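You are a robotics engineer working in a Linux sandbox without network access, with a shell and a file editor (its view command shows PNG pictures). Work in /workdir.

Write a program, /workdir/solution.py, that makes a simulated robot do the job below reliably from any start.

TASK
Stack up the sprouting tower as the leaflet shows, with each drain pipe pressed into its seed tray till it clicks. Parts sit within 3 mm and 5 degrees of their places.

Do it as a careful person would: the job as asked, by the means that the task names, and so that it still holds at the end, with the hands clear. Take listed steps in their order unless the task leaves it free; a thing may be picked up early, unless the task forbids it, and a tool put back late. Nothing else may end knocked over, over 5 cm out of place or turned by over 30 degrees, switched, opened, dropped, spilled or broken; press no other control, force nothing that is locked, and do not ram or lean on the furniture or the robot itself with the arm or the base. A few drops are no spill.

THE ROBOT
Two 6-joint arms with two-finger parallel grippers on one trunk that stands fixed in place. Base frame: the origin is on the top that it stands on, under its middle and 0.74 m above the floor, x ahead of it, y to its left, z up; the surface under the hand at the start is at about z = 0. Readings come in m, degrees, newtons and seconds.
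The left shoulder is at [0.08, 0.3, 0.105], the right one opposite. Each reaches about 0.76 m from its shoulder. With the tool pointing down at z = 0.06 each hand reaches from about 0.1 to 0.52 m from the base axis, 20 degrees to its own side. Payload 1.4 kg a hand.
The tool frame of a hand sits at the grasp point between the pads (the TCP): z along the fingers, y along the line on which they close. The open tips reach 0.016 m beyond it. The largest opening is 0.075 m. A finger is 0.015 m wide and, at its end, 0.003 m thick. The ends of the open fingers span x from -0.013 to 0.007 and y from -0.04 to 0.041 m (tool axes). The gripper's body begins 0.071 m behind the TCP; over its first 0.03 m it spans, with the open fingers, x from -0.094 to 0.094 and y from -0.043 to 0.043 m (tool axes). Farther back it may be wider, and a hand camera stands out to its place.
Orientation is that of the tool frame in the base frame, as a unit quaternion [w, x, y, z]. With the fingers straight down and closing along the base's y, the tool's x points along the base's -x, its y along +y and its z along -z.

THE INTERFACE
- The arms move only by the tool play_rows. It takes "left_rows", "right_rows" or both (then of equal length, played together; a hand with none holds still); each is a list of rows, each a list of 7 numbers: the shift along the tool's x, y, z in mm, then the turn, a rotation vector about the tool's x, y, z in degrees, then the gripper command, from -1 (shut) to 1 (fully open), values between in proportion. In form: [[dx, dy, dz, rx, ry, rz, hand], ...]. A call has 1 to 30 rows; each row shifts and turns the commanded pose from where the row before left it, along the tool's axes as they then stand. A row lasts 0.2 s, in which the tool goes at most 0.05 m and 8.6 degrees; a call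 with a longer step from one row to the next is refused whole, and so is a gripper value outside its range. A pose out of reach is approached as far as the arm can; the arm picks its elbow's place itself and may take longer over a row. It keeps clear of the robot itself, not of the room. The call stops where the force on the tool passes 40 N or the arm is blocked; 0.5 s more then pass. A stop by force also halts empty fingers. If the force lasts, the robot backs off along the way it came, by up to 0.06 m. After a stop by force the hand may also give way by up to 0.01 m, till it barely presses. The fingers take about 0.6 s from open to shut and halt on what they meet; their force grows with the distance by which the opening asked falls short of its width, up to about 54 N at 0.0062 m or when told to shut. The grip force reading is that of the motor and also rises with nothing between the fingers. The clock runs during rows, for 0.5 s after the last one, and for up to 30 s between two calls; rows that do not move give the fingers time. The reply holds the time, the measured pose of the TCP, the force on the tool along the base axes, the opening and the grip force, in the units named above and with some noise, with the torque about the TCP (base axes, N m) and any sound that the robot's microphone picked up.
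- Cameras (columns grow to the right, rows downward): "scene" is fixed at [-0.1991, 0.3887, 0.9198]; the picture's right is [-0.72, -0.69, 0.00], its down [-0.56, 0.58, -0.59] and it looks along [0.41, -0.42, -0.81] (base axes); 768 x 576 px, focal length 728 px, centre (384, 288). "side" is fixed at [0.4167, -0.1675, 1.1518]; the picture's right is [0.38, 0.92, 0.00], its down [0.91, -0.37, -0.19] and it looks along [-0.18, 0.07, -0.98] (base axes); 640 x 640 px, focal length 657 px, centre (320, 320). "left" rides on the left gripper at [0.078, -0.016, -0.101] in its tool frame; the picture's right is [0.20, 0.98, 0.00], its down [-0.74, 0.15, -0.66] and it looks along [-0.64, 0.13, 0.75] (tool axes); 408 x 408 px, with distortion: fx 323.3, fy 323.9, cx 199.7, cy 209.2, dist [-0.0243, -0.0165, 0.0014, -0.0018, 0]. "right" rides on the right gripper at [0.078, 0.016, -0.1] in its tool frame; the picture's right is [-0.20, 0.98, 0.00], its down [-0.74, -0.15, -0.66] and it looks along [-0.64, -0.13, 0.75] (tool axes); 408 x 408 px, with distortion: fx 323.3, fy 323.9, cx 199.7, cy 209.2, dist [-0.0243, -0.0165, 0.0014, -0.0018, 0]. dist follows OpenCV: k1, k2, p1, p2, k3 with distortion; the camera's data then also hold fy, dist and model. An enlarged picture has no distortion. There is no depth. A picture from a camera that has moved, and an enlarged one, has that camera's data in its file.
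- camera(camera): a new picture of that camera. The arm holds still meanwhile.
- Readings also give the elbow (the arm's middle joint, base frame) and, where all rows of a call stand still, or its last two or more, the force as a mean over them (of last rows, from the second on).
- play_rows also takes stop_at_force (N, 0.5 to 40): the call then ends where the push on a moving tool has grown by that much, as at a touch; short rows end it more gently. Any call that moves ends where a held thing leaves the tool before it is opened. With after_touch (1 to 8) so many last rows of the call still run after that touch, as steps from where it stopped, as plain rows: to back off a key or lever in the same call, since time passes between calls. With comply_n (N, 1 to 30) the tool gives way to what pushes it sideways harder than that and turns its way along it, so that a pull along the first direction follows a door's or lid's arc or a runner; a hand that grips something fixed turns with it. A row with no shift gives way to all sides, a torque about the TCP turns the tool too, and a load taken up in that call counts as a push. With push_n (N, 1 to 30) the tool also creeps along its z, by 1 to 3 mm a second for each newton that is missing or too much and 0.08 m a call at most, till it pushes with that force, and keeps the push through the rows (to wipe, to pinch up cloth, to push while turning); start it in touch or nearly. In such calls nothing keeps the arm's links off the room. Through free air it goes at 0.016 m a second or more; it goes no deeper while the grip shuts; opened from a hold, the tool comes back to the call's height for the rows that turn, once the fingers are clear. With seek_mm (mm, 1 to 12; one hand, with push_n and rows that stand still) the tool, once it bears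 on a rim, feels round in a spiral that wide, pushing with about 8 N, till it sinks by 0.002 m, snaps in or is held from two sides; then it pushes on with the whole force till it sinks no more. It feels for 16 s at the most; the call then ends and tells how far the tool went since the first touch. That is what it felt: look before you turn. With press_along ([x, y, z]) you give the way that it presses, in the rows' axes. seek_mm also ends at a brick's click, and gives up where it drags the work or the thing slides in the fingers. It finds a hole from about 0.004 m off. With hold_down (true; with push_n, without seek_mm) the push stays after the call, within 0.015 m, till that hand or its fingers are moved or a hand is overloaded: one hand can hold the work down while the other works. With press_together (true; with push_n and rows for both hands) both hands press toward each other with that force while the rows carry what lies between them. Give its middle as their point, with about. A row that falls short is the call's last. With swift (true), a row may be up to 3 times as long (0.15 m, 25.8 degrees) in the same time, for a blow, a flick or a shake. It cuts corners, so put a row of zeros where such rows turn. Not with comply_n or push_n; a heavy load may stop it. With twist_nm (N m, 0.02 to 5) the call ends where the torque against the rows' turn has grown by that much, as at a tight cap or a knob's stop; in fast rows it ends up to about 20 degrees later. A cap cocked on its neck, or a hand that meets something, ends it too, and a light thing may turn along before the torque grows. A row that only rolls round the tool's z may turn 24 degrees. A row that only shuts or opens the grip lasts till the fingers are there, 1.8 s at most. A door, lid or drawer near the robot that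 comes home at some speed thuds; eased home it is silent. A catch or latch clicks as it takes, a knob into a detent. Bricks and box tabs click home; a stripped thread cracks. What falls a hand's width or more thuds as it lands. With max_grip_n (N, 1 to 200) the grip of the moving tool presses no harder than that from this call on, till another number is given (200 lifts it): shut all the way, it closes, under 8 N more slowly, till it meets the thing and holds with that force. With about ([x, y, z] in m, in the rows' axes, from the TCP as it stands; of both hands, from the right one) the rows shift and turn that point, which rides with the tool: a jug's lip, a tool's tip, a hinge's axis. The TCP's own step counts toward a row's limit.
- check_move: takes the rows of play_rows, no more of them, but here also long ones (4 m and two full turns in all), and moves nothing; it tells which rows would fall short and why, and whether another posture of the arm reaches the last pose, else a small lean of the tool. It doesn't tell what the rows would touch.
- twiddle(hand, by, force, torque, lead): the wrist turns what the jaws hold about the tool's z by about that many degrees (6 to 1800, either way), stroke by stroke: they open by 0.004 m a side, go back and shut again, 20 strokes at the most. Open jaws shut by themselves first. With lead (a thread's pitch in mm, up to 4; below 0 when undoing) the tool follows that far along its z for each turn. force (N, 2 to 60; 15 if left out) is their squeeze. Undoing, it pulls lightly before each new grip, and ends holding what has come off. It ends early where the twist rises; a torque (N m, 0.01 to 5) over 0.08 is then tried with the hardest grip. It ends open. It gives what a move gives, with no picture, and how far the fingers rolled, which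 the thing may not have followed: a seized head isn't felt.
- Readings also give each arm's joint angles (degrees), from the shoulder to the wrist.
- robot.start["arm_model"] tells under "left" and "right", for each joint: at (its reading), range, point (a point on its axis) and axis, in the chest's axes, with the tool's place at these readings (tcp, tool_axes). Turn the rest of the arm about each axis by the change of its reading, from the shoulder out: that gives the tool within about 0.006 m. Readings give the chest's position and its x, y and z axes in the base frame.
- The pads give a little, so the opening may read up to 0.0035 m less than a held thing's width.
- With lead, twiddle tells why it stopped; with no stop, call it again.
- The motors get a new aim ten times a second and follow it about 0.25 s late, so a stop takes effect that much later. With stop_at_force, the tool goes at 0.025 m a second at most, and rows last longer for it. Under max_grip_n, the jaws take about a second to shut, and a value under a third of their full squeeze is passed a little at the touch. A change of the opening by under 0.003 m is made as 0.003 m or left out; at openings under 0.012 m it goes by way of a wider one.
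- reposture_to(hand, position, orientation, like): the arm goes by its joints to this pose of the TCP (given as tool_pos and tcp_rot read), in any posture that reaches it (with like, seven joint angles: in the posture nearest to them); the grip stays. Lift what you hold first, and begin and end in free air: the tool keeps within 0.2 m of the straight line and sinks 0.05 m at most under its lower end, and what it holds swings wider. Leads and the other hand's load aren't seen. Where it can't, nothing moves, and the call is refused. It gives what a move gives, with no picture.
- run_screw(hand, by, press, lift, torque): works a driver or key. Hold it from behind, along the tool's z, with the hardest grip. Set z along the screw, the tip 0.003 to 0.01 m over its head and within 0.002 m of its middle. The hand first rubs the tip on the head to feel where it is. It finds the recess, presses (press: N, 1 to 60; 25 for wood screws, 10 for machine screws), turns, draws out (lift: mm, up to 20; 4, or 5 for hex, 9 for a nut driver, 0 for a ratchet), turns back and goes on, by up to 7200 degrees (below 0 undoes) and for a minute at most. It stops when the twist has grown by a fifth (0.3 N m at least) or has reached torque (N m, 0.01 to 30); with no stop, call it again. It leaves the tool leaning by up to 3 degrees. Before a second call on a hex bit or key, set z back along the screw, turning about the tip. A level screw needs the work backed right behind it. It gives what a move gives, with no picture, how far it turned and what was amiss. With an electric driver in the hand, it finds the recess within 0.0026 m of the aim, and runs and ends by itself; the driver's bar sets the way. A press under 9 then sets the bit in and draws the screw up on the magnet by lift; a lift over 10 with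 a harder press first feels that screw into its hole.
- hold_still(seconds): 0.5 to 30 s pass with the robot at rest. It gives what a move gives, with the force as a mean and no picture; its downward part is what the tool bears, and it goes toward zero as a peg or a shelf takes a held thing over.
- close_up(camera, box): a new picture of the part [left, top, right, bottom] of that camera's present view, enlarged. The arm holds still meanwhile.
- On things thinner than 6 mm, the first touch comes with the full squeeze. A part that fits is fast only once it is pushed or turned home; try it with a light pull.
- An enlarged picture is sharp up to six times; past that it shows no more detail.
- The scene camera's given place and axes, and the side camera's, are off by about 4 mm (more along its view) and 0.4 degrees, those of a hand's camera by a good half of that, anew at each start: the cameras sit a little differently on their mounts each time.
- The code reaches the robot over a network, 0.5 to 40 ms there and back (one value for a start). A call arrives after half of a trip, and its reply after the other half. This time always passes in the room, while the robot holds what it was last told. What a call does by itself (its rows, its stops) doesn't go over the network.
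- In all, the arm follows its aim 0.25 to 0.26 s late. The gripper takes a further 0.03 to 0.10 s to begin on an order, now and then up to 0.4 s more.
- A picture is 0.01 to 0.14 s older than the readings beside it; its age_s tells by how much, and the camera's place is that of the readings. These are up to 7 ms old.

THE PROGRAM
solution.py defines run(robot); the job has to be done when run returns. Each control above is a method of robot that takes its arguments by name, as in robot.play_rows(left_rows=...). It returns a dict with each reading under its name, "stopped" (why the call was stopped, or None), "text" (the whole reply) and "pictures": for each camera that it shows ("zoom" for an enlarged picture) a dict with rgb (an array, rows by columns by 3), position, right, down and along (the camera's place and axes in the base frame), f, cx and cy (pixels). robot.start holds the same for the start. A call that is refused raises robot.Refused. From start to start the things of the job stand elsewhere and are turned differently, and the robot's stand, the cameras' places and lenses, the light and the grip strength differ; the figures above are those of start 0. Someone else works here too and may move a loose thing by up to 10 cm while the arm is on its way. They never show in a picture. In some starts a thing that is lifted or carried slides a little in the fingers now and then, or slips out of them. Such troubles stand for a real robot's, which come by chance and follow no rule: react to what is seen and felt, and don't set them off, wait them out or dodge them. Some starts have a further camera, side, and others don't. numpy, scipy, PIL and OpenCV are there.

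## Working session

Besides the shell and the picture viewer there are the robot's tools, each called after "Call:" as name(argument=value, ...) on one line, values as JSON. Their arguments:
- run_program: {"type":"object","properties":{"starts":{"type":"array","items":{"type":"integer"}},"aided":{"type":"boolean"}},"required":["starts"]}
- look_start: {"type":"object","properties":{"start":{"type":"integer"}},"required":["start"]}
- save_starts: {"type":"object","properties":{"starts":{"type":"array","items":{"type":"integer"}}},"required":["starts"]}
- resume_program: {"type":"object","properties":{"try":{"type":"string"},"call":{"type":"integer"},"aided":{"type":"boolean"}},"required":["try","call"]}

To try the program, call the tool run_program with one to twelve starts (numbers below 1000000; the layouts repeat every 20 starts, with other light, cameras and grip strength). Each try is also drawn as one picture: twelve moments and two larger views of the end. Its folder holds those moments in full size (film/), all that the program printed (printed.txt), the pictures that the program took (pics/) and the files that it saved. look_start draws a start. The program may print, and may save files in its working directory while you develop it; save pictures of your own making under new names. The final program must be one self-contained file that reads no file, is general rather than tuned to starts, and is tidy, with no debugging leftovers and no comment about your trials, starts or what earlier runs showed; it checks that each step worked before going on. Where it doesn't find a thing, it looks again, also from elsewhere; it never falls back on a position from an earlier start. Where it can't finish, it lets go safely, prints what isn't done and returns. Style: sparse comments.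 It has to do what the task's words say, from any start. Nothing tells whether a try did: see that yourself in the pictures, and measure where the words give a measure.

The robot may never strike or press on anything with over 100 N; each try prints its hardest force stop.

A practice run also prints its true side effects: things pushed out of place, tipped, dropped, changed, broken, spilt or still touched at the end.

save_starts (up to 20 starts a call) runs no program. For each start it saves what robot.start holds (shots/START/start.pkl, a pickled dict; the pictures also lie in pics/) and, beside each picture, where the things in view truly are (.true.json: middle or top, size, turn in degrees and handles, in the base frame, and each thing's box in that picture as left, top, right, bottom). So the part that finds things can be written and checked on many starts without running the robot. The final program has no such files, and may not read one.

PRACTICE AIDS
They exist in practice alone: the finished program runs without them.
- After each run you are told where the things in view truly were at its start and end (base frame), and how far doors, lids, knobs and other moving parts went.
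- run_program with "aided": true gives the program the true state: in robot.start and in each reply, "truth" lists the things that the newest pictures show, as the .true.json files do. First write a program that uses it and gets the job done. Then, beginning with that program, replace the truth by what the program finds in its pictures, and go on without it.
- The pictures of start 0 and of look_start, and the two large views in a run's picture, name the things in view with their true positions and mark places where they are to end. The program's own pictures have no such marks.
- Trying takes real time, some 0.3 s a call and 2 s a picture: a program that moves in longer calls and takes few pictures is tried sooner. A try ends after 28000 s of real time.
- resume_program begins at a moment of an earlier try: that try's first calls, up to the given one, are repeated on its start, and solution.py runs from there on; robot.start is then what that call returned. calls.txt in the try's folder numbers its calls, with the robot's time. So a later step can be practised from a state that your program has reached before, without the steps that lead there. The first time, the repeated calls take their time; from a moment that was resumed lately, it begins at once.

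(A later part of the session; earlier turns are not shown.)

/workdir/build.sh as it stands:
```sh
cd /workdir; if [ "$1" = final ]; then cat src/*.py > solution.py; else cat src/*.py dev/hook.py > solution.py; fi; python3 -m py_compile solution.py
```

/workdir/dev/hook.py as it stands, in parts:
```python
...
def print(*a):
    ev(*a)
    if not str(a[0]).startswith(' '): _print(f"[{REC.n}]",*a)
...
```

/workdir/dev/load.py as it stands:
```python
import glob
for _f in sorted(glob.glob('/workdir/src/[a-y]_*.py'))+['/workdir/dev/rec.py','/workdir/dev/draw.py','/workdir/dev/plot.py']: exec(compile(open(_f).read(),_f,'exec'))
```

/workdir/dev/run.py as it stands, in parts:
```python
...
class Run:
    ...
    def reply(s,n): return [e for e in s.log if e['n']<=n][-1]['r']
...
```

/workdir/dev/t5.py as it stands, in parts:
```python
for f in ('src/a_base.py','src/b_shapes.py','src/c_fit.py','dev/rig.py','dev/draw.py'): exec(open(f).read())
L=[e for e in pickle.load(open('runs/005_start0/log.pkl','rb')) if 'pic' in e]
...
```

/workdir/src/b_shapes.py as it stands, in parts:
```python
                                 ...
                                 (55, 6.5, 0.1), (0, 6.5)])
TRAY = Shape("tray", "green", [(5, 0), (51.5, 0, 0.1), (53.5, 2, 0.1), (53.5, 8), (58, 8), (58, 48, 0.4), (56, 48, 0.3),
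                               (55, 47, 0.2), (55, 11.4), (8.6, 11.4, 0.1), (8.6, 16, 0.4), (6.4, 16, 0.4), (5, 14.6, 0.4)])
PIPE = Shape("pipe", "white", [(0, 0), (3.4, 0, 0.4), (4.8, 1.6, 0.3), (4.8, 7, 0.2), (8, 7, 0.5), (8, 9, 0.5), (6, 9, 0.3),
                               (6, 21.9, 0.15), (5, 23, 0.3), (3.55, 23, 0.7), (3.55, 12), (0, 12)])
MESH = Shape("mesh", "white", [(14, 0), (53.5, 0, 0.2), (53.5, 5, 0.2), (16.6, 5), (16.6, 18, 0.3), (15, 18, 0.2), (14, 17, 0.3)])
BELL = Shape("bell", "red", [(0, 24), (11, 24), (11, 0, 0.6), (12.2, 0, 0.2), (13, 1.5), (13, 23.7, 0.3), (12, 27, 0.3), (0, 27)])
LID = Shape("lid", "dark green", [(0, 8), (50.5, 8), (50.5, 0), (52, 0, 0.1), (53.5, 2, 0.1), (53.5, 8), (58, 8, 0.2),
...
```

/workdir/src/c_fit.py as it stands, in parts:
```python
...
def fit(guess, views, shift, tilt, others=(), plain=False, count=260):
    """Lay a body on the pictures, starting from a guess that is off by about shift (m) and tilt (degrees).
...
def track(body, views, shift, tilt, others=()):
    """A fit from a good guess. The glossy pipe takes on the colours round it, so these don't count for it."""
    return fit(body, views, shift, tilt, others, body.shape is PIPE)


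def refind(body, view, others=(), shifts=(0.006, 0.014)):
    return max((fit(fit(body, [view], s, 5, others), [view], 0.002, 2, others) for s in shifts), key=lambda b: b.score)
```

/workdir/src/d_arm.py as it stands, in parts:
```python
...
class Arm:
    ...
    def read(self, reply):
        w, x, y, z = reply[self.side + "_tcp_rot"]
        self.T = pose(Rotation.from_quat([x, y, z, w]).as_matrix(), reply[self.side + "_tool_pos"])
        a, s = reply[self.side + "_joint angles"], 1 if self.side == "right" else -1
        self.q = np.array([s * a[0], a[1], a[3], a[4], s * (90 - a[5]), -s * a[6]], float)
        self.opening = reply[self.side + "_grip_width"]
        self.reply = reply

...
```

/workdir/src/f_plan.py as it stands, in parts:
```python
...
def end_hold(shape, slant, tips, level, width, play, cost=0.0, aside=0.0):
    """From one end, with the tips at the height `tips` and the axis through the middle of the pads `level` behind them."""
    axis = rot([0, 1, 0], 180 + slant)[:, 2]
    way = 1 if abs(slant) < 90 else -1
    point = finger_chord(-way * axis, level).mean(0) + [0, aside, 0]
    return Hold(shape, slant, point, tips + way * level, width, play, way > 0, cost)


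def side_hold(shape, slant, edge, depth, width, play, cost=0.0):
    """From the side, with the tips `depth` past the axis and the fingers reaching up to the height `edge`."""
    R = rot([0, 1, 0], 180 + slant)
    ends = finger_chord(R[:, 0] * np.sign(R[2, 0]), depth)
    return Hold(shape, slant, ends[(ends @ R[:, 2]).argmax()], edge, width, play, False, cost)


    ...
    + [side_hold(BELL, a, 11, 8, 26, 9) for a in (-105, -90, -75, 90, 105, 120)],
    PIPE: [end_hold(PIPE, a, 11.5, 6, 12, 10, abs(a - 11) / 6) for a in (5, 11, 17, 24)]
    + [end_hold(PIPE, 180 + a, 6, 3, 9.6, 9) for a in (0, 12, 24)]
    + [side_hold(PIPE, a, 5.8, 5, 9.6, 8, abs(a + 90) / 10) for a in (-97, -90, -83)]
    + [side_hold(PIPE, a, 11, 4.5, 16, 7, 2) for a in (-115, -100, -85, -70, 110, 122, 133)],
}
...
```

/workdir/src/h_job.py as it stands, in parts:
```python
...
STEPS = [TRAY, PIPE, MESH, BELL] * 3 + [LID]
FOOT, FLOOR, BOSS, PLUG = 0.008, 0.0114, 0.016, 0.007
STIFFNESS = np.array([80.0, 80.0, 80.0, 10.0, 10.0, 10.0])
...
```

```bash
cd /workdir && sed -n 300,610p src/h_job.py; cat dev/hook.py dev/run.py
```

```text
            raise Setback(f"the {shape.name} has gone from its place")
        arm.offset[2] = np.clip(seen.middle[2] - part.middle[2], -0.012, 0.012)
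        found = seen.moved(translation(-arm.offset))
        self.room.loose = [part if b.shape is shape and Room.overlap(b, found, 0.005) else b for b in self.room.loose] + [found]
        T = self.picking(arm, found, hold)[1]
        if T is None:
            raise Setback(f"the {shape.name} lies otherwise than thought")
        if np.linalg.norm(rotvec(T[:3, :3] @ arm.T[:3, :3].T)) > 25:
            self.hover(arm, T, way_out(found), 0.045, 0.09)
            seen = self.sight(arm, seen, others) or seen
            T = carrying(found.moved(translation(arm.offset)), seen) @ T
        arm.set_opening(hold.opening)
        others = [b.moved(translation(arm.offset)) for b in self.room.loose + self.room.tower if b is not found]
        self.close_in(arm, seen, T, hold, way_out(seen), others)
        self.room.loose.remove(found)
        self.withdraw(arm, way_out(seen) * 0.07)
        self.check_load(arm)
        return arm

    def meeting(self, giver, taker):
        """Poses in mid air at which the taker can get the part from the giver."""
        shape, rng, options = giver.held.shape, np.random.default_rng(len(self.failed)), []
        holds = [(h.cost + self.placing(taker, h.body, h.opening)[0], h) for h in HOLDS[shape] if h.final]
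        holds = [h for h in sorted(holds, key=lambda h: h[0])[:3] if h[0] < np.inf]
        around = [Obstacles(self.surroundings(arm)[0] + [CLUTTER]) for arm in (giver, taker)]
        toward, nothing = bearing(arm_base(taker.side) - arm_base(giver.side)), Obstacles([])
        for n in range(400):
            if len(options) > 12 or options and n > 120:
                break
            point = rng.uniform([0.2, -0.06, 0.11], [0.4, 0.14, 0.22])
            rise = math.radians(rng.uniform(0, 80))
            axis = heading(toward + rng.uniform(-70, 70)) * math.cos(rise) + UP * math.sin(rise)
            body = body_at(shape, point, axis)
            giving, G = best_pose(giver.side, giver.held, body, UP, (0.005,), OPEN / 2, around[0], nothing, 20)
            if G is None:
                continue
            q = inverse(giver.side, G)[0]
            if around[0].clearance(arm_points(giver.side, q, OPEN / 2), 0.02) < 0.02:
                continue
            partner = Obstacles(arm_solids(giver.side, q, giver.opening))
            for cost, hold in holds:
                taking, T = best_pose(taker.side, hold.body, body, axis, (0.05, 0.02), hold.opening, partner, nothing, 15)
                if T is not None and around[1].clearance(arm_points(taker.side, inverse(taker.side, T)[0], hold.opening), 0.02) >= 0.02:
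                    upward = (T @ taker.mount)[2, 2]
                    options.append((cost + giving + taking + 2 * max(upward + 0.3, 0), q, hold, inv(G) @ T))
        if not options:
            raise Setback(f"no way to pass the {shape.name} from hand to hand")
        return min(options, key=lambda o: o[0])[1:]

    def hand_over(self, giver):
        taker = self.other(giver)
        q, hold, relative = self.meeting(giver, taker)
        planned = giver.held
        self.travel(giver, q)
        body = self.check_load(giver)
        T = carrying(planned.moved(giver.T), body) @ giver.T @ relative
        taker.set_opening(0.04)
        self.hover(taker, T, body.axis, 0.045, 0.06)
        spot = nearest_patch(taker.look(hull(body, 0.022)), body)
        tries = [body] + ([body.moved(translation(spot - body.middle))] if spot is not None else [])
        view = taker.look(hull(tries[-1], 0.01))
        seen = max((track(fit(b, [view], 0.005, 6), [view], 0.001, 2) for b in tries), key=lambda b: b.score)
        hiders = hand_solids(carrying(body, seen) @ giver.T, giver.opening, 0.001)
        view.hiders += hiders
        seen = track(seen, [view], 0.002, 3)
        if seen.score < 0.5:
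            raise Setback(f"the {body.shape.name} can't be seen in the other hand")
        taker.set_opening(hold.opening)
        self.close_in(taker, seen, carrying(body, seen) @ T, hold, seen.axis, [], hiders)
        giver.hold = giver.held = None
        giver.set_opening(body.shape.radius * 2 + 0.018)
        self.withdraw(taker, seen.axis * 0.06)
        self.check_load(taker)
        return taker

    # ---- putting

    def post(self, spotter, arm, T):
        """Send the free arm to where its camera has a clear view of the other one coming down to T."""
        base, rng, options = self.base().moved(translation(spotter.offset)), np.random.default_rng(len(self.failed)), []
        target = base.at(base.shape.high + 0.01)
        rims = np.array([target + heading(a) * 0.06 + UP * z for a in range(0, 360, 20) for z in (-0.012, 0.045)])
        busy = self.solids(arm)[:-1] + arm_solids(arm.side, inverse(arm.side, T)[0], arm.opening)
        obstacles = Obstacles(self.obstacles(spotter).solids + busy)
        for _ in range(400):
            R = tool_axes(bearing(target - arm_base(spotter.side)) + rng.uniform(-70, 70), rng.uniform(15, 55))
            distance = rng.uniform(0.22, 0.38)
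            ray = unit([0, rng.uniform(-0.4, -0.15), 1.0])
            S = pose(R, target - R @ apply(spotter.mount, ray * distance))
            q, margin = inverse(spotter.side, S)
            balls = arm_points(spotter.side, q, OPEN)
            if margin > 4 and min(obstacles.clearance(balls, 0.03), own_clearance(spotter.side, q, balls) + 0.01) >= 0.03:
                view = View(spotter.camera.lens, S @ spotter.mount)
                hidden = np.min([s.first_hit(view.eye, rims) for s in busy + hand_solids(S, OPEN)], 0) < 1
                steep = math.degrees(math.asin(unit(view.eye - target)[2]))
                cost = 4 * (hidden | ~view.inside(view.project(rims), 8)).mean() + 2 * distance + ((steep - 30) / 30) ** 2
                options.append((cost, q))
                if len(options) > 40:
                    break
        if not options:
            raise Setback("no place from which to watch the tower")
        spotter.set_opening(OPEN)
        self.travel(spotter, min(options, key=lambda o: o[0])[1])

    def watch(self, spotter, arm, base, first):
        """See the tower and the part over it from the side: gives the base as each of the two arms has it."""
        body = self.check_load(arm)
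        if first:
            seen = body.moved(translation(spotter.offset - arm.offset))
            view = spotter.look(np.vstack([hull(base, 0.02), hull(seen, 0.02)]), arm_solids(arm.side, arm.q, arm.opening, 0.005))
            base = refind(base, view, self.tower_at(base))
            spotter.offset = base.origin - self.base().origin
            seen = refind(seen, view)
        else:
            seen = body.moved(self.between_arms)
        hiders = [s.moved(carrying(body, seen)) for s in arm_solids(arm.side, arm.q, arm.opening, 0.002)]
        view = spotter.look(np.vstack([hull(base, 0.004), hull(seen, 0.008)]), hiders)
        seen = fit(fit(seen, [view], 0.003, 2, [base]), [view], 0.001, 1, [base])
        again = fit(base, [view], 0.0008, 0.5, [seen] + self.tower_at(base))
        if again.score < 0.35 or seen.score < 0.35:
            raise Setback("the tower is not where it was")
        self.between_arms = carrying(body, seen)
        return again, again.moved(inv(self.between_arms))

    def sight_seat(self, arm, base, first):
        """See the held part and the tray that takes it; gives that tray and the body to centre on."""
        shape, body = arm.held.shape, arm.held.moved(arm.T)
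        views = [arm.look()]
        if shape.small:
            views.append(arm.look(np.vstack([hull(body, 0.006), hull(body_at(BELL, base.at(0.005), base.axis), 0.006)])))
        body = self.check_load(arm, views[-1], [] if first else [base] + self.tower_at(base))
        if first:
            base = refind(base, views[0], [body] + self.tower_at(base))
        else:
            base = fit(base, views[:1], 0.002, 1.5, [body] + self.tower_at(base))
        base = fit(base, views, 0.0012, 1, [body] + self.tower_at(base))
        if base.score < 0.35:
            raise Setback("the tower is not where it was")
        if shape is BELL:
            pipe, mesh = self.tower_at(base)[:2]
            mesh = fit(mesh, views, 0.001, 1, [base, body, pipe])
            return base, body_at(TRAY, mesh.at(MESH.high), base.axis, FLOOR + MESH.high)
        return base, base

    def place(self, arm):
        shape, hold, spotter = arm.held.shape, arm.hold, self.other(arm)
        self.park(spotter)
        T = self.placing(arm, arm.held, hold.opening)[1]
        base = self.base().moved(translation(arm.offset))
        height, entry, release = seat_of(shape, base)
        clear = base.shape.high - height - release
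        self.hover(arm, T, base.axis, clear + 0.025, clear + 0.05)
        watched, stacked = self.base().moved(translation(spotter.offset)), shape in (TRAY, LID)

        def look(first=False):
            nonlocal base, watched
            if stacked:
                watched, base = self.watch(spotter, arm, watched, first)
                return base
            base, target = self.sight_seat(arm, base, first)
            return target

        if stacked:
            self.post(spotter, arm, T)
        target = look(True)
        arm.offset = base.origin - self.base().origin
        T = carrying(arm.held.moved(T), body_at(shape, target.at(height + release), target.axis)) @ T
        tolerance = {PIPE: 0.0006, BELL: 0.0006, MESH: 0.0008}.get(shape, 0.0009)
        for n, gap in enumerate((0.012, 0.004, 0.004, 0.004, 0.004, 0.004)):
            T = carrying(arm.held.moved(T), body_at(shape, target.at(height + entry + gap), target.axis)) @ T
            arm.exit = base.axis * (clear + 0.03 - entry * (not stacked))
            if n < 2:
                arm.glide(T if n else within_reach(arm.side, T, 1.0), 0.008)
            if n:
                arm.settle(T, arm.held.origin, tolerance, 0.0018, 1.2, target.axis, 5)
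            target = look()
            aside, above, lean = offset_in(target, arm.held.moved(arm.T))
            print(f"   align {aside * 1e3:.1f} {(above - height - entry) * 1e3:.1f} {lean:.1f}")
            if n and aside < 1.5 * tolerance and lean < 2.2:
                break
        arm.exit = base.axis * (clear + 0.035 + 0.015 * stacked)
        arm.glide(carrying(arm.held.moved(arm.T), body_at(shape, target.at(height + release - 0.001), target.axis)) @ arm.T, 0.003, 2)
        if shape is PIPE:
            look()
            print("   before press", np.round(np.multiply(offset_in(base, arm.held.moved(arm.T)), [1e3, 1e3, 1]) - [0, height * 1e3, 0], 1))
            self.press(arm, -base.axis)
        look()
        aside, above, lean = offset_in(base, arm.held.moved(arm.T))
        print(f"   seated {aside * 1e3:.1f} {(above - height) * 1e3:.1f} {lean:.1f}")
        if above - height - release > 0.004 or aside > 0.004:
            raise Setback(f"the {shape.name} did not go down to its seat")
        arm.hold = arm.held = None
        arm.set_opening(hold.opening)
        self.withdraw(arm, arm.exit)
        if stacked:
            self.inspect(spotter, shape, watched, self.solids(arm, 0.008))
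        else:
            self.inspect(arm, shape, base, [])

    def inspect(self, eye, shape, base, hiders):
        """Enter the part that was let go into the tower if it sits as it should, else among the loose ones."""
        height = seat_of(shape, base)[0]
        part = body_at(shape, base.at(height), base.axis)
        views = [eye.look(np.vstack([hull(base, 0.006), hull(part, 0.006)]), hiders)]
        base = fit(base, views, 0.001 if hiders else 0.004, 1 if hiders else 2, [part] + self.tower_at(base))
        part = body_at(shape, base.at(height), base.axis)
        if shape.small:
            views.append(eye.look(hull(part, 0.01)))
        others = [base] + self.tower_at(base)
        seen = track(part, views, 0.001, 2, others)
        if seen.score < 0.55:
            seen = max(seen, track(track(part, views, 0.004, 6, others), views, 0.001, 2, others), key=lambda b: b.score)
        aside, above, lean = offset_in(base, seen)
        print(f"   inspect {shape.name} {seen.score:.2f} {aside * 1e3:.1f} {(above - height) * 1e3:.1f} {lean:.1f}")
        if seen.score > 0.35 and aside < 0.0028 and abs(above - height) < 0.0025 and lean < 4:
            self.room.tower.append(body_at(shape, self.base().at(height)))
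            return
        if seen.score > 0.35:
            self.room.loose.append(seen.moved(carrying(base, self.base())))
        raise Setback(f"the {shape.name} does not sit right")

    def press(self, arm, way):
        start, point = arm.q, apply(arm.T, arm.held.origin)
        for force in range(3, 34, 3):
            torque = jacobian(arm.side, arm.q, point)[:3].T @ way * force * 180 / math.pi
            lead = np.degrees(torque / STIFFNESS) + np.where(np.abs(torque) > 0.1 * force, np.sign(torque), 0) * STICTION
            arm.play([forward(arm.side, start + lead)[0]] * 3)
            print("   press", force, np.round((apply(arm.T, arm.held.origin) - point) * 1e3, 1), np.round(arm.q - start, 1), arm.reply[arm.side + "_ft_force"], "click" in arm.reply["text"])
            if "click" in arm.reply["text"]:
                break
        arm.play(line(arm.aim, arm.relax(), 0.02))

    def set_down(self, arm):
        """Put the held part on a free spot between the arms, in whichever way it can rest."""
        shape, held, opening = arm.held.shape, arm.held, arm.hold.opening
        things, supports = map(Obstacles, self.surroundings(arm))
        rng, options = np.random.default_rng(len(self.failed)), []
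        for _ in range(3000):
            point = rng.uniform([0.14, -0.55, 0.02], [0.46, 0.33, 0.02])
            axis = rng.choice([a for a in resting_axes(shape) if abs(a[2]) < 0.9 or a[2] * arm.hold.body.axis[2] < 0])
            body = self.room.grounded(body_at(shape, point - UP * (0.015 - shape.middle[2]), axis, shape.middle[2]), point + UP)
            body = body.moved(translation(arm.offset))
            foot = np.array([[*(body.middle + heading(a) * (shape.extent + 0.012))[:2], arm.offset[2] + 0.02, 0] for a in range(0, 360, 30)])
            heights = [supports.clearance(foot[k:k + 1], 1) for k in range(len(foot))]
            if np.ptp(heights) < 0.001 and things.clearance(np.vstack([foot, foot.mean(0)]), 0.02) >= 0.02:
                cost, T = best_pose(arm.side, held, body, UP, (0.03, 0.05), opening, things, supports, 20)
                if T is not None:
                    options.append((cost + 60 * np.linalg.norm(point - [0.26, -0.03, 0.02]), T, body))
                if len(options) > 15:
                    break
        if not options:
            raise Setback(f"no place to put the {shape.name} down")
        _, T, body = min(options, key=lambda o: o[0])
        self.park(self.other(arm))
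        self.hover(arm, T, UP, 0.045, 0.09)
        arm.exit = UP * 0.07
        arm.glide(shifted(T, UP * 0.012), 0.008)
        arm.glide(shifted(T, -UP * 0.004), 0.003, 2)
        arm.hold = arm.held = None
        arm.set_opening(opening)
        self.room.loose.append(body.moved(translation(-arm.offset)))
        self.withdraw(arm, arm.exit)

    def back_off(self):
        for arm in self.arms:
            if arm.held is not None and arm.opening < max(0.001, arm.hold.width - 0.0075):
                arm.hold = arm.held = None
            if arm.exit is not None:
                self.withdraw(arm, arm.exit)

    def add(self, shape):
        self.failed = []
        for attempt in range(4):
            try:
                self.back_off()
                arm = next((arm for arm in self.arms if arm.held), None)
                if not self.room.tower or arm and attempt:
                    self.survey([BASIN], lambda: self.room.tower)
                if not self.room.tower:
                    raise Setback("the basin is nowhere to be seen")
                arm = arm or self.fetch(shape)
                if not arm.hold.final:
                    arm = self.hand_over(arm)
                if self.placing(arm, arm.held, arm.hold.opening)[1] is None:
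                    self.set_down(arm)
                else:
                    self.place(arm)
                    return True
            except Setback as setback:
                print(f"{setback}; trying again")
        return False


def run(robot):
    job = Job(robot)
    job.prepare()
    for shape in STEPS:
        if not job.add(shape):
            print(f"Not done: the {shape.name}")
            break
    job.back_off()
    for arm in job.arms:
        job.park(arm)


# ======== development hooks
import pickle, time, os, io, sys, traceback
np.set_printoptions(precision=3,suppress=True,linewidth=170)
LOG=[]; EVENTS=open('events.txt','w') if __name__!='__main__' else sys.stdout
_print=print
def ev(*a):
    _print(f"[{REC.n} {REC.t:.0f}s]",*a,file=EVENTS,flush=True)
def print(*a):
    ev(*a)
    if not str(a[0]).startswith(' '): _print(f"[{REC.n}]",*a)
class Rec:
    def __init__(s,robot): s._r=robot; s.start=robot.start; s.Refused=robot.Refused; s.n=0; s.t=0
    def __getattr__(s,name):
        f=getattr(s._r,name)
        def call(**k):
            s.n+=1
            r=f(**k); s.t=r.get('time_s',s.t)
            if name!='close_up':
                LOG.append(dict(n=s.n,call=name,args=k,r={a:b for a,b in r.items() if a!='pictures'}))
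                for l in r['text'].split('\n'):
                    if 'sound' in l.lower() or 'hear' in l.lower(): ev('SOUND',l)
                if r.get('stopped'): ev('STOP',r['stopped'])
            return r
        return call
def overlay(view,b,others,plain):
    im=np.ascontiguousarray(view.rgb[:,:,::-1]).astype(np.uint8)
    e=Edges(b,[view],others,3,300,plain)
    if e.n:
        like=(e.strength*np.exp(-0.5*(e.at/0.8)**2)).max(1)
        for u,l in zip(e.uv,like): cv2.circle(im,(int(u[0]*16-8),int(u[1]*16-8)),14,(255,0,255) if l<0.3 else (255,255,0),-1,cv2.LINE_AA,4)
    cv2.putText(im,f"{view.n} {b.shape.name} {b.score:.2f} n{b.seen}",(4,14),0,0.5,(0,255,255),1)
    return im
_fit=fit; _vinit=View.__init__; PENDING={}
def vinit(s,*a,**k): _vinit(s,*a,**k); s.n=REC.n
View.__init__=vinit
def flush():
    for (n,name),(v,b,o,p) in PENDING.items(): cv2.imwrite(f'fit/{n:04d}_{name}.jpg',overlay(v,b,o,p))
    PENDING.clear()
VIEWS={};FITS=[]
def fit(guess,views,shift,tilt,others=(),plain=False,count=260):
    b=_fit(guess,views,shift,tilt,others,plain,count)
    if PENDING and all(k[0]<views[0].n for k in PENDING): flush()
    f=sys._getframe(1);chain=[]
    while f and len(chain)<6: chain.append(f.f_code.co_name);f=f.f_back
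    caller=[c for c in chain if c not in ('track','<genexpr>','<listcomp>','within','refind')][0]
    if caller not in ('forget_moved','register'):
        many=caller=='identify' or 'refind' in chain or '<genexpr>' in chain
        for v in views:
            key=(v.n,b.shape.name)
            if key not in PENDING or not many or b.score>PENDING[key][1].score: PENDING[key]=(v,b,list(others),plain)
        if caller!='identify':
            for v in views: VIEWS[v.n]=(v.T,v.hiders)
            FITS.append(dict(n=[v.n for v in views],caller=caller,guess=guess,shift=shift,tilt=tilt,others=list(others),plain=plain,out=b))
            ev(f"     fit {caller} {b.shape.name} {b.score:.2f} n{b.seen} d{b.doubt*1e3:.2f} moved {np.round((b.middle-guess.middle)*1e3,1)} {angle(b.axis,guess.axis):.1f}")
    return b
def brief(x):
    if isinstance(x,Body): return f"{x.shape.name}@{np.round(x.middle,3)}/{angle(x.axis,UP):.0f},{bearing(x.axis):.0f}"
    if isinstance(x,Shape): return x.name
    if isinstance(x,Arm): return x.side
    if isinstance(x,Camera): return x.name
    if isinstance(x,Hold): return f"hold{HOLDS[x.body.shape].index(x)}"
    if isinstance(x,(list,tuple)): return '('+' '.join(brief(v) for v in x[:16])+')'
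    if isinstance(x,np.ndarray): return str(np.round(x[:3,3],3) if x.shape==(4,4) else np.round(x,3))
    return str(x)[:20]
def traced(cls,name,args=2):
    f=getattr(cls,name)
    def g(s,*a,**k):
        t=time.process_time(); ev('>',name,*[brief(x) for x in a[:args]]); r=f(s,*a,**k)
        if r is not None or time.process_time()-t>3: ev('<',name,brief(r),f'cpu {time.process_time()-t:.1f}')
        return r
    setattr(cls,name,g)
for _n in ('calibrate','survey','choose','sight','close_in','meeting','hand_over','place','back_off','travel','post','set_down'):
    if hasattr(Job,_n): traced(Job,_n)
SHAPES={s.name:s for s in (BASIN,TRAY,PIPE,MESH,BELL,LID,SOCKET)}
class P(pickle.Pickler):
    def persistent_id(s,o):
        if isinstance(o,Rec): return ('robot',)
        if isinstance(o,Shape): return ('shape',o.name)
        if isinstance(o,Hold): return ('hold',o.body.shape.name,HOLDS[o.body.shape].index(o))
        if isinstance(o,type) and o.__name__ in ('Job','Room','Arm','Camera','Body','Convex'): return ('class',o.__name__)
class U(pickle.Unpickler):
    def persistent_load(s,p):
        return REC if p[0]=='robot' else SHAPES[p[1]] if p[0]=='shape' else globals()[p[1]] if p[0]=='class' else HOLDS[SHAPES[p[1]]][p[2]]
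def checkpoint(name):
    f=getattr(Job,name)
    def g(job,*a):
        if name=='add': ev('MAP',brief(job.room.loose),'TOWER',brief(job.room.tower[:1]),len(job.room.tower),'offsets',job.left.offset,job.right.offset)
        for c in job.cameras+[x.camera for x in job.arms]: c.lens['rgb']=np.zeros(c.lens['rgb'].shape[:2]+(0,),np.uint8)
        P(open(f'state/{REC.n}.pkl','wb')).dump(job); ev('CHECKPOINT',name,REC.n); return f(job,*a)
    setattr(Job,name,g)
for _n in ('add','hand_over','place'): checkpoint(_n)
_run=run; _Job=Job
def run(robot):
    global REC,Job
    REC=Rec(robot); os.makedirs('fit',exist_ok=True); os.makedirs('state',exist_ok=True)
    if robot.start.get('time_s',0)>0:
        src,n=open('/workdir/resume.txt').read().split(); REC.n=int(n)
        job=U(open(f'/workdir/runs/{src}/state/{n}.pkl','rb')).load(); job.prepare=lambda:None; del STEPS[:len(job.room.tower)-1]
        class Job(_Job):
            def __new__(c,robot): return job
        _Job.prepare=lambda s:None; del job.prepare
    try: _run(REC)
    finally:
        flush(); P(open('fits.pkl','wb')).dump((VIEWS,FITS)); pickle.dump(LOG,open('log.pkl','wb')); _print('cpu',round(time.process_time()))
exec(open('/workdir/dev/load.py').read())
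import json,re,sys
from PIL import Image
SHAPES={s.name:s for s in (BASIN,TRAY,PIPE,MESH,BELL,LID,SOCKET)}
class FakeRobot:
    Refused=RuntimeError
class U(pickle.Unpickler):
    def persistent_load(s,p):
        return FakeRobot() if p[0]=='robot' else SHAPES[p[1]] if p[0]=='shape' else globals()[p[1]] if p[0]=='class' else HOLDS[SHAPES[p[1]]][p[2]]
class Run:
    def __init__(s,name):
        s.dir=glob.glob(f'/workdir/runs/{name}')[0]
        calls=[int(l.split()[0]) for l in open(s.dir+'/calls.txt') if 'close_up' in l]
        files=sorted(glob.glob(s.dir+'/pics/*_zoom.png'),key=lambda f:int(os.path.basename(f).split('_')[0]))
        s.file=dict(zip(calls[len(calls)-len(files):],files))
        s.log=pickle.load(open(s.dir+'/log.pkl','rb'))
        if os.path.exists(s.dir+'/fits.pkl'): s.views,s.fits=U(open(s.dir+'/fits.pkl','rb')).load()
    def state(s,n): return U(open(f'{s.dir}/state/{n}.pkl','rb')).load()
    def pic(s,n):
        p=json.load(open(s.file[n][:-3]+'json'));p['rgb']=np.array(Image.open(s.file[n]).convert('RGB'));return p
    def reply(s,n): return [e for e in s.log if e['n']<=n][-1]['r']
    def view(s,n):
        T,hiders=s.views[n];return View(s.pic(n),T,hiders)
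    def hand_view(s,n,arm,blind=None):
        p=s.pic(n);arm.read(s.reply(n));arm.T=camera_pose(p)@inv(arm.given_mount)
        return View(p,arm.T@arm.mount,hand_solids(arm.T,arm.opening,arm.blind if blind is None else blind))
def wire(view,solids,im,scale=2,col=(0,255,255)):
    for c in solids:
        uv=view.project(c.points[view.depth(c.points)>0.02])*scale
        if len(uv)>2: cv2.polylines(im,[cv2.convexHull(np.clip(uv,-9000,9000).astype(np.int32))],True,col,1,cv2.LINE_AA)
    return im
def bright(view,g=0.6):
    return cv2.resize((255*(view.rgb[:,:,::-1]/255)**g).astype(np.uint8),None,fx=2,fy=2,interpolation=cv2.INTER_CUBIC)
```

```bash
cd /workdir; ls runs; tail -12 dev/run.py; cat dev/dims3.py; cat shots/0/pics/*scene.true.json | head -c 2500
```

```text
002_start0
003_start0
004_start0
004_start7
005_start0
006_start0
007_start21
007_start24
007_start25
007_start26
007_start27
007_start30
007_start31
007_start34
007_start35
007_start37
008_start20
008_start26
009_start20
009_start26
    def view(s,n):
        T,hiders=s.views[n];return View(s.pic(n),T,hiders)
    def hand_view(s,n,arm,blind=None):
        p=s.pic(n);arm.read(s.reply(n));arm.T=camera_pose(p)@inv(arm.given_mount)
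        return View(p,arm.T@arm.mount,hand_solids(arm.T,arm.opening,arm.blind if blind is None else blind))
def wire(view,solids,im,scale=2,col=(0,255,255)):
    for c in solids:
        uv=view.project(c.points[view.depth(c.points)>0.02])*scale
        if len(uv)>2: cv2.polylines(im,[cv2.convexHull(np.clip(uv,-9000,9000).astype(np.int32))],True,col,1,cv2.LINE_AA)
    return im
def bright(view,g=0.6):
    return cv2.resize((255*(view.rgb[:,:,::-1]/255)**g).astype(np.uint8),None,fx=2,fy=2,interpolation=cv2.INTER_CUBIC)
exec(open('/workdir/dev/run.py').read())
M={'bell':(lambda cr,cz,cb,cbz,r:Shape('bell','red',[(0,24),(11,24),(11,0,0.6),(r-cb,0,0.2),(r,cbz,0.1),(r,27-cz,0.3),(r-cr,27,0.3),(0,27)]),dict(cr=1,cz=3.3,cb=0.8,cbz=1.5,r=13)),
'tray':(lambda rf,hf,cf,ri,ci,cz,co,zf,rb,zb,rh,ch,chz:Shape('tray','green',[(rh,0),(rf-cf,0,0.1),(rf,cf,0.1),(rf,hf),(58,hf),(58,48-co,0.2),(58-co,48,0.3),(ri+ci,48,0.3),(ri,48-cz,0.2),(ri,zf,0.1),(rb,zf,0.2),(rb,zb,0.4),(rh+ch,zb,0.4),(rh,zb-chz,0.4)]),dict(rf=53.5,hf=8,cf=2,ri=55,ci=1,cz=1,co=0.3,zf=11.4,rb=8.6,zb=16,rh=5,ch=1.4,chz=1.4))}
name=sys.argv[1];mk,p0=M[name];keys=list(p0);x=np.array([p0[k] for k in keys],float)
D={}
for R in map(Run,sys.argv[2:]):
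    for f in R.fits:
        if f['out'].shape.name==name and f['out'].score>0.38: D[R.dir,f['n'][-1]]=([R.view(n) for n in f['n']],f['out'],f['others'])
D=list(D.values());D=D[::max(1,len(D)//22)];print(len(D))
B=[max((fit(Body(mk(*x),b.T),v,s,2,o,True) for s in (0.001,0.002)),key=lambda b:b.score) for v,b,o in D]
def ev(x):
    sh=mk(*x);out=[]
    for (v,_,o),b in zip(D,B):
        bb=Body(sh,b.T);e=Edges(bb,v,o,6,400,True);sc,xx,H=e.polish(np.zeros(5),np.diag([1e5]*3+[100]*2),np.zeros(5));nb=nudged(bb,xx)
        nb.score=(e.weight*(e.strength*np.exp(-0.5*((e.at-(e.J@xx)[:,None])/1.3)**2)).max(1)).sum()/e.weight.sum();out.append(nb)
    return np.mean([b.score for b in out]),out
best,B=ev(x);print(best)
for st in (0.3,0.2,0.1,0.1):
    for i in range(len(x)):
        for d in (st,-st,2*st,-2*st):
            y=x.copy();y[i]+=d
            if y[i]<0.05: continue
            s,b=ev(y)
            if s>best+5e-4: best,B,x=s,b,y
print(round(best,3),dict(zip(keys,np.round(x,2).tolist())),np.round([b.score for b in B],2))
k=np.linspace(0,len(D)-1,6).astype(int)
grid([cv2.resize(draw(D[i][0][-1],[B[i]],2,bright(D[i][0][-1]),True,D[i][2]),(530,530),interpolation=cv2.INTER_AREA) for i in k],3,f'/tmp/m_{name}.png')
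{"time_s": 0.0, "things": [{"name": "sprouter basin", "centre": [0.261, -0.133, 0.023], "size": [0.12, 0.12, 0.046], "yaw": -29.0, "tilt": 0, "foot_top_z": [0.0, 0.046], "box": [370, 222, 449, 300]}, {"name": "seed tray", "centre": [0.245, 0.259, 0.031], "size": [0.116, 0.116, 0.048], "yaw": 52.0, "tilt": 8, "foot_top_z": [-0.004, 0.066], "box": [164, 386, 260, 481]}, {"name": "seed mesh", "centre": [0.387, -0.303, 0.017], "size": [0.107, 0.107, 0.018], "yaw": -90.0, "tilt": 0, "foot_top_z": [0.008, 0.026], "box": [392, 146, 454, 192]}, {"name": "siphon bell", "centre": [0.191, 0.123, 0.022], "size": [0.026, 0.026, 0.027], "yaw": -147.0, "tilt": 0, "foot_top_z": [0.008, 0.035], "box": [309, 384, 329, 409]}, {"name": "seed tray", "centre": [0.452, 0.25, 0.029], "size": [0.116, 0.116, 0.048], "yaw": 93.0, "tilt": 5, "foot_top_z": [-0.003, 0.06], "box": [107, 312, 147, 340]}, {"name": "seed mesh", "centre": [0.382, -0.492, 0.017], "size": [0.107, 0.107, 0.018], "yaw": -115.0, "tilt": 0, "foot_top_z": [0.008, 0.026], "box": [465, 97, 524, 138]}, {"name": "siphon bell", "centre": [0.214, 0.073, 0.022], "size": [0.026, 0.026, 0.027], "yaw": -138.0, "tilt": 0, "foot_top_z": [0.008, 0.035], "box": [324, 351, 343, 375]}, {"name": "seed tray", "centre": [0.387, 0.043, 0.032], "size": [0.116, 0.116, 0.048], "yaw": -90.0, "tilt": 0, "foot_top_z": [0.008, 0.056], "box": [227, 238, 308, 315]}, {"name": "seed mesh", "centre": [0.172, -0.484, 0.016], "size": [0.107, 0.107, 0.018], "yaw": -130.0, "tilt": 8, "foot_top_z": [-0.003, 0.035], "box": [589, 153, 617, 199]}, {"name": "siphon bell", "centre": [0.434, 0.133, 0.022], "size": [0.026, 0.026, 0.027], "yaw": 91.0, "tilt": 0, "foot_top_z": [0.008, 0.035], "box": [193, 288, 214, 311]}, {"name": "sprouter lid", "centre": [0.243, -0.303, 0.024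], "size": [0.116, 0.116, 0.032], "yaw": -90.0, "tilt": 0, "foot_top_z": [0.008, 0.04], "box": [452, 183, 523, 238]}, {"name": "drain pipe", "centre": [0.21, 0.029, 0.015], "size": [0.016, 0.016, 0.023], "yaw": -40.0, "tilt": 98, "foot_top_z": [0.004, 0.027], "box": [350, 342, 367, 354]}, {"name": "drain pipe", "centre": [0.356, 0.153, 0.015], "size": [0.016, 0.016, 0.023], "yaw": -44.0, "tilt": 98, "foot_top_z": [0.004, 0.027], "box": [218, 334, 235, 346]}, {"name": "drain pipe", "centre": [0.306, 0.014, 0.015], "size": [0.016, 0.016, 0.023], "yaw": -38.0, "tilt": 98, "foot_top_z": [0.004, 0.027], "box": [312, 298, 328, 309]}, {"name": "sprouting tower mesh board", "centre": [0.315, -0
```

View /workdir/start0/pics/000_scene.png

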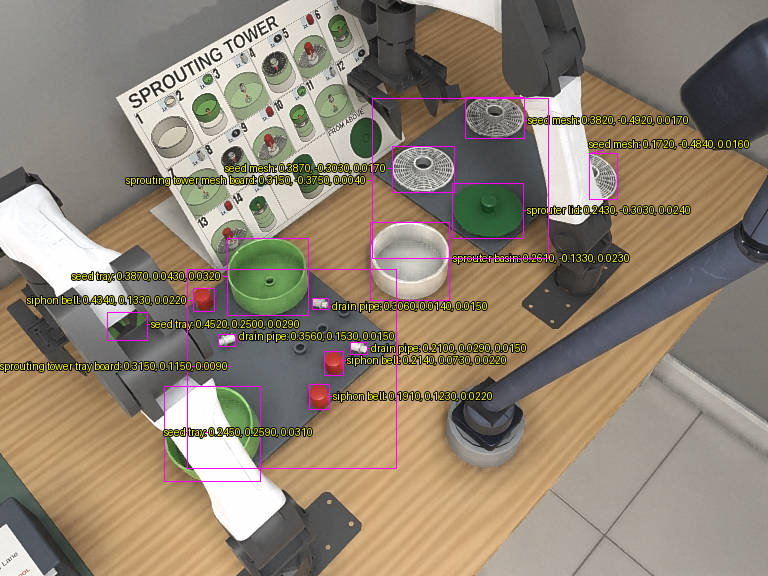

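```bash
cd /workdir && python3 - <<'EOF'
import re
def sub(f,a,b,n=1):
    s=open(f).read(); assert s.count(a)>=1,(f,a); 
    if n==1: assert s.count(a)==1,(f,a,s.count(a))
    open(f,'w').write(s.replace(a,b))
f='src/c_fit.py'
sub(f,'''    """A fit from a good guess. The glossy pipe takes on the colours round it, so these don't count for it."""
    return fit(body, views, shift, tilt, others, body.shape is PIPE)''','''    """A fit from a good guess. Glossy rims take on the colours round them, so colour doesn't count here."""
    return fit(body, views, shift, tilt, others, True)''')
sub(f,'max((fit(fit(body, [view], s, 5, others), [view], 0.002, 2, others)','max((track(fit(body, [view], s, 5, others), [view], 0.002, 2, others)')
f='src/b_shapes.py'
sub(f,'''(58, 48, 0.4), (56, 48, 0.3),
                               (55, 47, 0.2), (55, 11.4), (8.6, 11.4, 0.1), (8.6, 16, 0.4), (6.4, 16, 0.4), (5, 14.6, 0.4)])''','''(58, 48, 0.4), (55.6, 48, 0.3),
                               (55, 47.2, 0.2), (55, 11.7), (8.9, 11.7, 0.1), (8.9, 16, 0.4), (6.1, 16, 0.4), (5, 14.6, 0.4)])''')
sub(f,'(11, 0, 0.6), (12.2, 0, 0.2), (13, 1.5), (13, 23.7, 0.3), (12, 27, 0.3), (0, 27)])','(10.6, 0, 0.6), (11, 0, 0.2), (13.15, 2.3, 0.1), (13.15, 23.6, 0.3),\n                             (12.15, 27, 0.3), (0, 27)])')
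sub(f,'[(0, 24), (11, 24),','[(0, 24), (10.6, 24),')
f='src/h_job.py'
sub(f,'0.008, 0.0114, 0.016, 0.007','0.008, 0.0118, 0.0165, 0.007')
sub(f,'fit(fit(seen, [view], 0.003, 2, [base]), [view], 0.001, 1, [base])','track(fit(seen, [view], 0.003, 2, [base]), [view], 0.001, 1, [base])')
sub(f,'again = fit(base,','again = track(base,')
sub(f,'base = fit(base, views[:1], 0.002','base = track(base, views[:1], 0.002')
sub(f,'base = fit(base, views, 0.0012','base = track(base, views, 0.0012')
sub(f,'mesh = fit(mesh,','mesh = track(mesh,')
sub(f,'base = fit(base, views, 0.001 if','base = track(base, views, 0.001 if')
sub(f,'"click" in arm.reply["text"]','"snap" in arm.reply["text"]',0)
f='src/f_plan.py'
sub(f,'''[end_hold(PIPE, a, 11.5, 6, 12, 10, abs(a - 11) / 6) for a in (5, 11, 17, 24)]''','''[end_hold(PIPE, a, tips, 6, 12, 10, abs(a - 11) / 6 + (tips - 11.5) / 2) for a in (5, 11, 17, 24) for tips in (11.5, 13.5, 15)]''')
sub(f,'''    + [side_hold(PIPE, a, 5.8, 5, 9.6, 8, abs(a + 90) / 10) for a in (-97, -90, -83)]
    + [side_hold(PIPE, a, 11, 4.5, 16, 7, 2) for a in (-115, -100, -85, -70, 110, 122, 133)],''','''    + [side_hold(PIPE, a, 10.5, 4.5, 16, 7, abs(a + 92) / 25 if a < 0 else 2) for a in (-115, -102, -92, -82, -70, 110, 122, 133)],''')
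EOF
grep -n "holds = " src/h_job.py; sh build.sh; grep -o "heard[^\n]*" runs/009_start2*/events.txt | sort | uniq -c; python3 - <<'EOF'
import pickle
L=pickle.load(open('/workdir/runs/009_start20/log.pkl','rb'))
for e in L:
    if 'snap' in e['r']['text']: print(e['r'].keys()); print(e['r']['text']); break
EOF
```

```text
322:        holds = [(h.cost + self.placing(taker, h.body, h.opening)[0], h) for h in HOLDS[shape] if h.final]
323:        holds = [h for h in sorted(holds, key=lambda h: h[0])[:3] if h[0] < np.inf]
      1 runs/009_start20/events.txt:heard: s
      1 runs/009_start26/events.txt:heard: s
dict_keys(['stopped', 'text', 'time_s', 'left_tool_pos', 'left_tcp_rot', 'left_ft_force', 'left_mean force', 'left_torque', 'left_grip_width', 'left_gripper_force', 'left_joint angles', 'left_elbow', 'right_tool_pos', 'right_tcp_rot', 'right_ft_force', 'right_mean force', 'right_torque', 'right_grip_width', 'right_gripper_force', 'right_joint angles', 'right_elbow', "right joints allow a turn about the tool's z of", 'chest position', 'chest axes', 'heard'])
time_s: 219.7
left_tool_pos: [0.1889, 0.6562, 0.1935]
left_tcp_rot: [0.178, -0.559, 0.8, 0.126]
left_ft_force: [-1.3, -5.1, -4.2]
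left_mean force: [-1.2, -5.74, -4.38]
left_torque: [0.02, -0.14, -0.01]
left_grip_width: 0.034
left_gripper_force: 0.2
left_joint angles: [-70.0, 11.6, 0.0, 77.0, 66.2, 90.1, -0.1]
left_elbow: [0.0849, 0.3689, 0.364]
right_tool_pos: [0.2579, -0.1352, 0.076]
right_tcp_rot: [0.091, -0.34, 0.935, 0.046]
right_ft_force: [1.5, 1.7, 15.5]
right_mean force: [2.7, 1.49, 15.04]
right_torque: [-0.04, 0.01, 0.05]
right_grip_width: 0.0105
right_gripper_force: 54.3
right_joint angles: [39.0, -3.3, 0.0, 118.1, 53.6, 88.5, -0.8]
right_elbow: [0.064, -0.297, 0.3689]
right joints allow a turn about the tool's z of: [120.0, -120.0]
chest position: [-0.0002, -0.0, 0.105]
chest axes: [[1.0, 0.0, 0.0001], [0.0, 1.0, -0.0001], [-0.0001, 0.0001, 1.0]]
heard: snap
```

```bash
cd /workdir && python3 - <<'EOF'
def sub(f,a,b,n=1):
    s=open(f).read(); assert s.count(a)>=1,(f,a); 
    if n==1: assert s.count(a)==1,(f,a,s.count(a))
    open(f,'w').write(s.replace(a,b))
f='src/h_job.py'
sub(f,'key=lambda h: h[0])[:3] if h[0] < np.inf]','key=lambda h: h[0])[:6] if h[0] < np.inf]')
EOF
cat > dev/sub.py <<'EOF'
def sub(f,a,b,n=1):
    f='/workdir/src/'+[x for x in __import__('os').listdir('/workdir/src') if x.startswith(f+'_')][0] if len(f)==1 else f
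    s=open(f).read(); assert s.count(a)>=1,(f,a)
    if n==1: assert s.count(a)==1,(f,a,s.count(a))
    open(f,'w').write(s.replace(a,b))
EOF
sh build.sh
```

```text
(no output)
```

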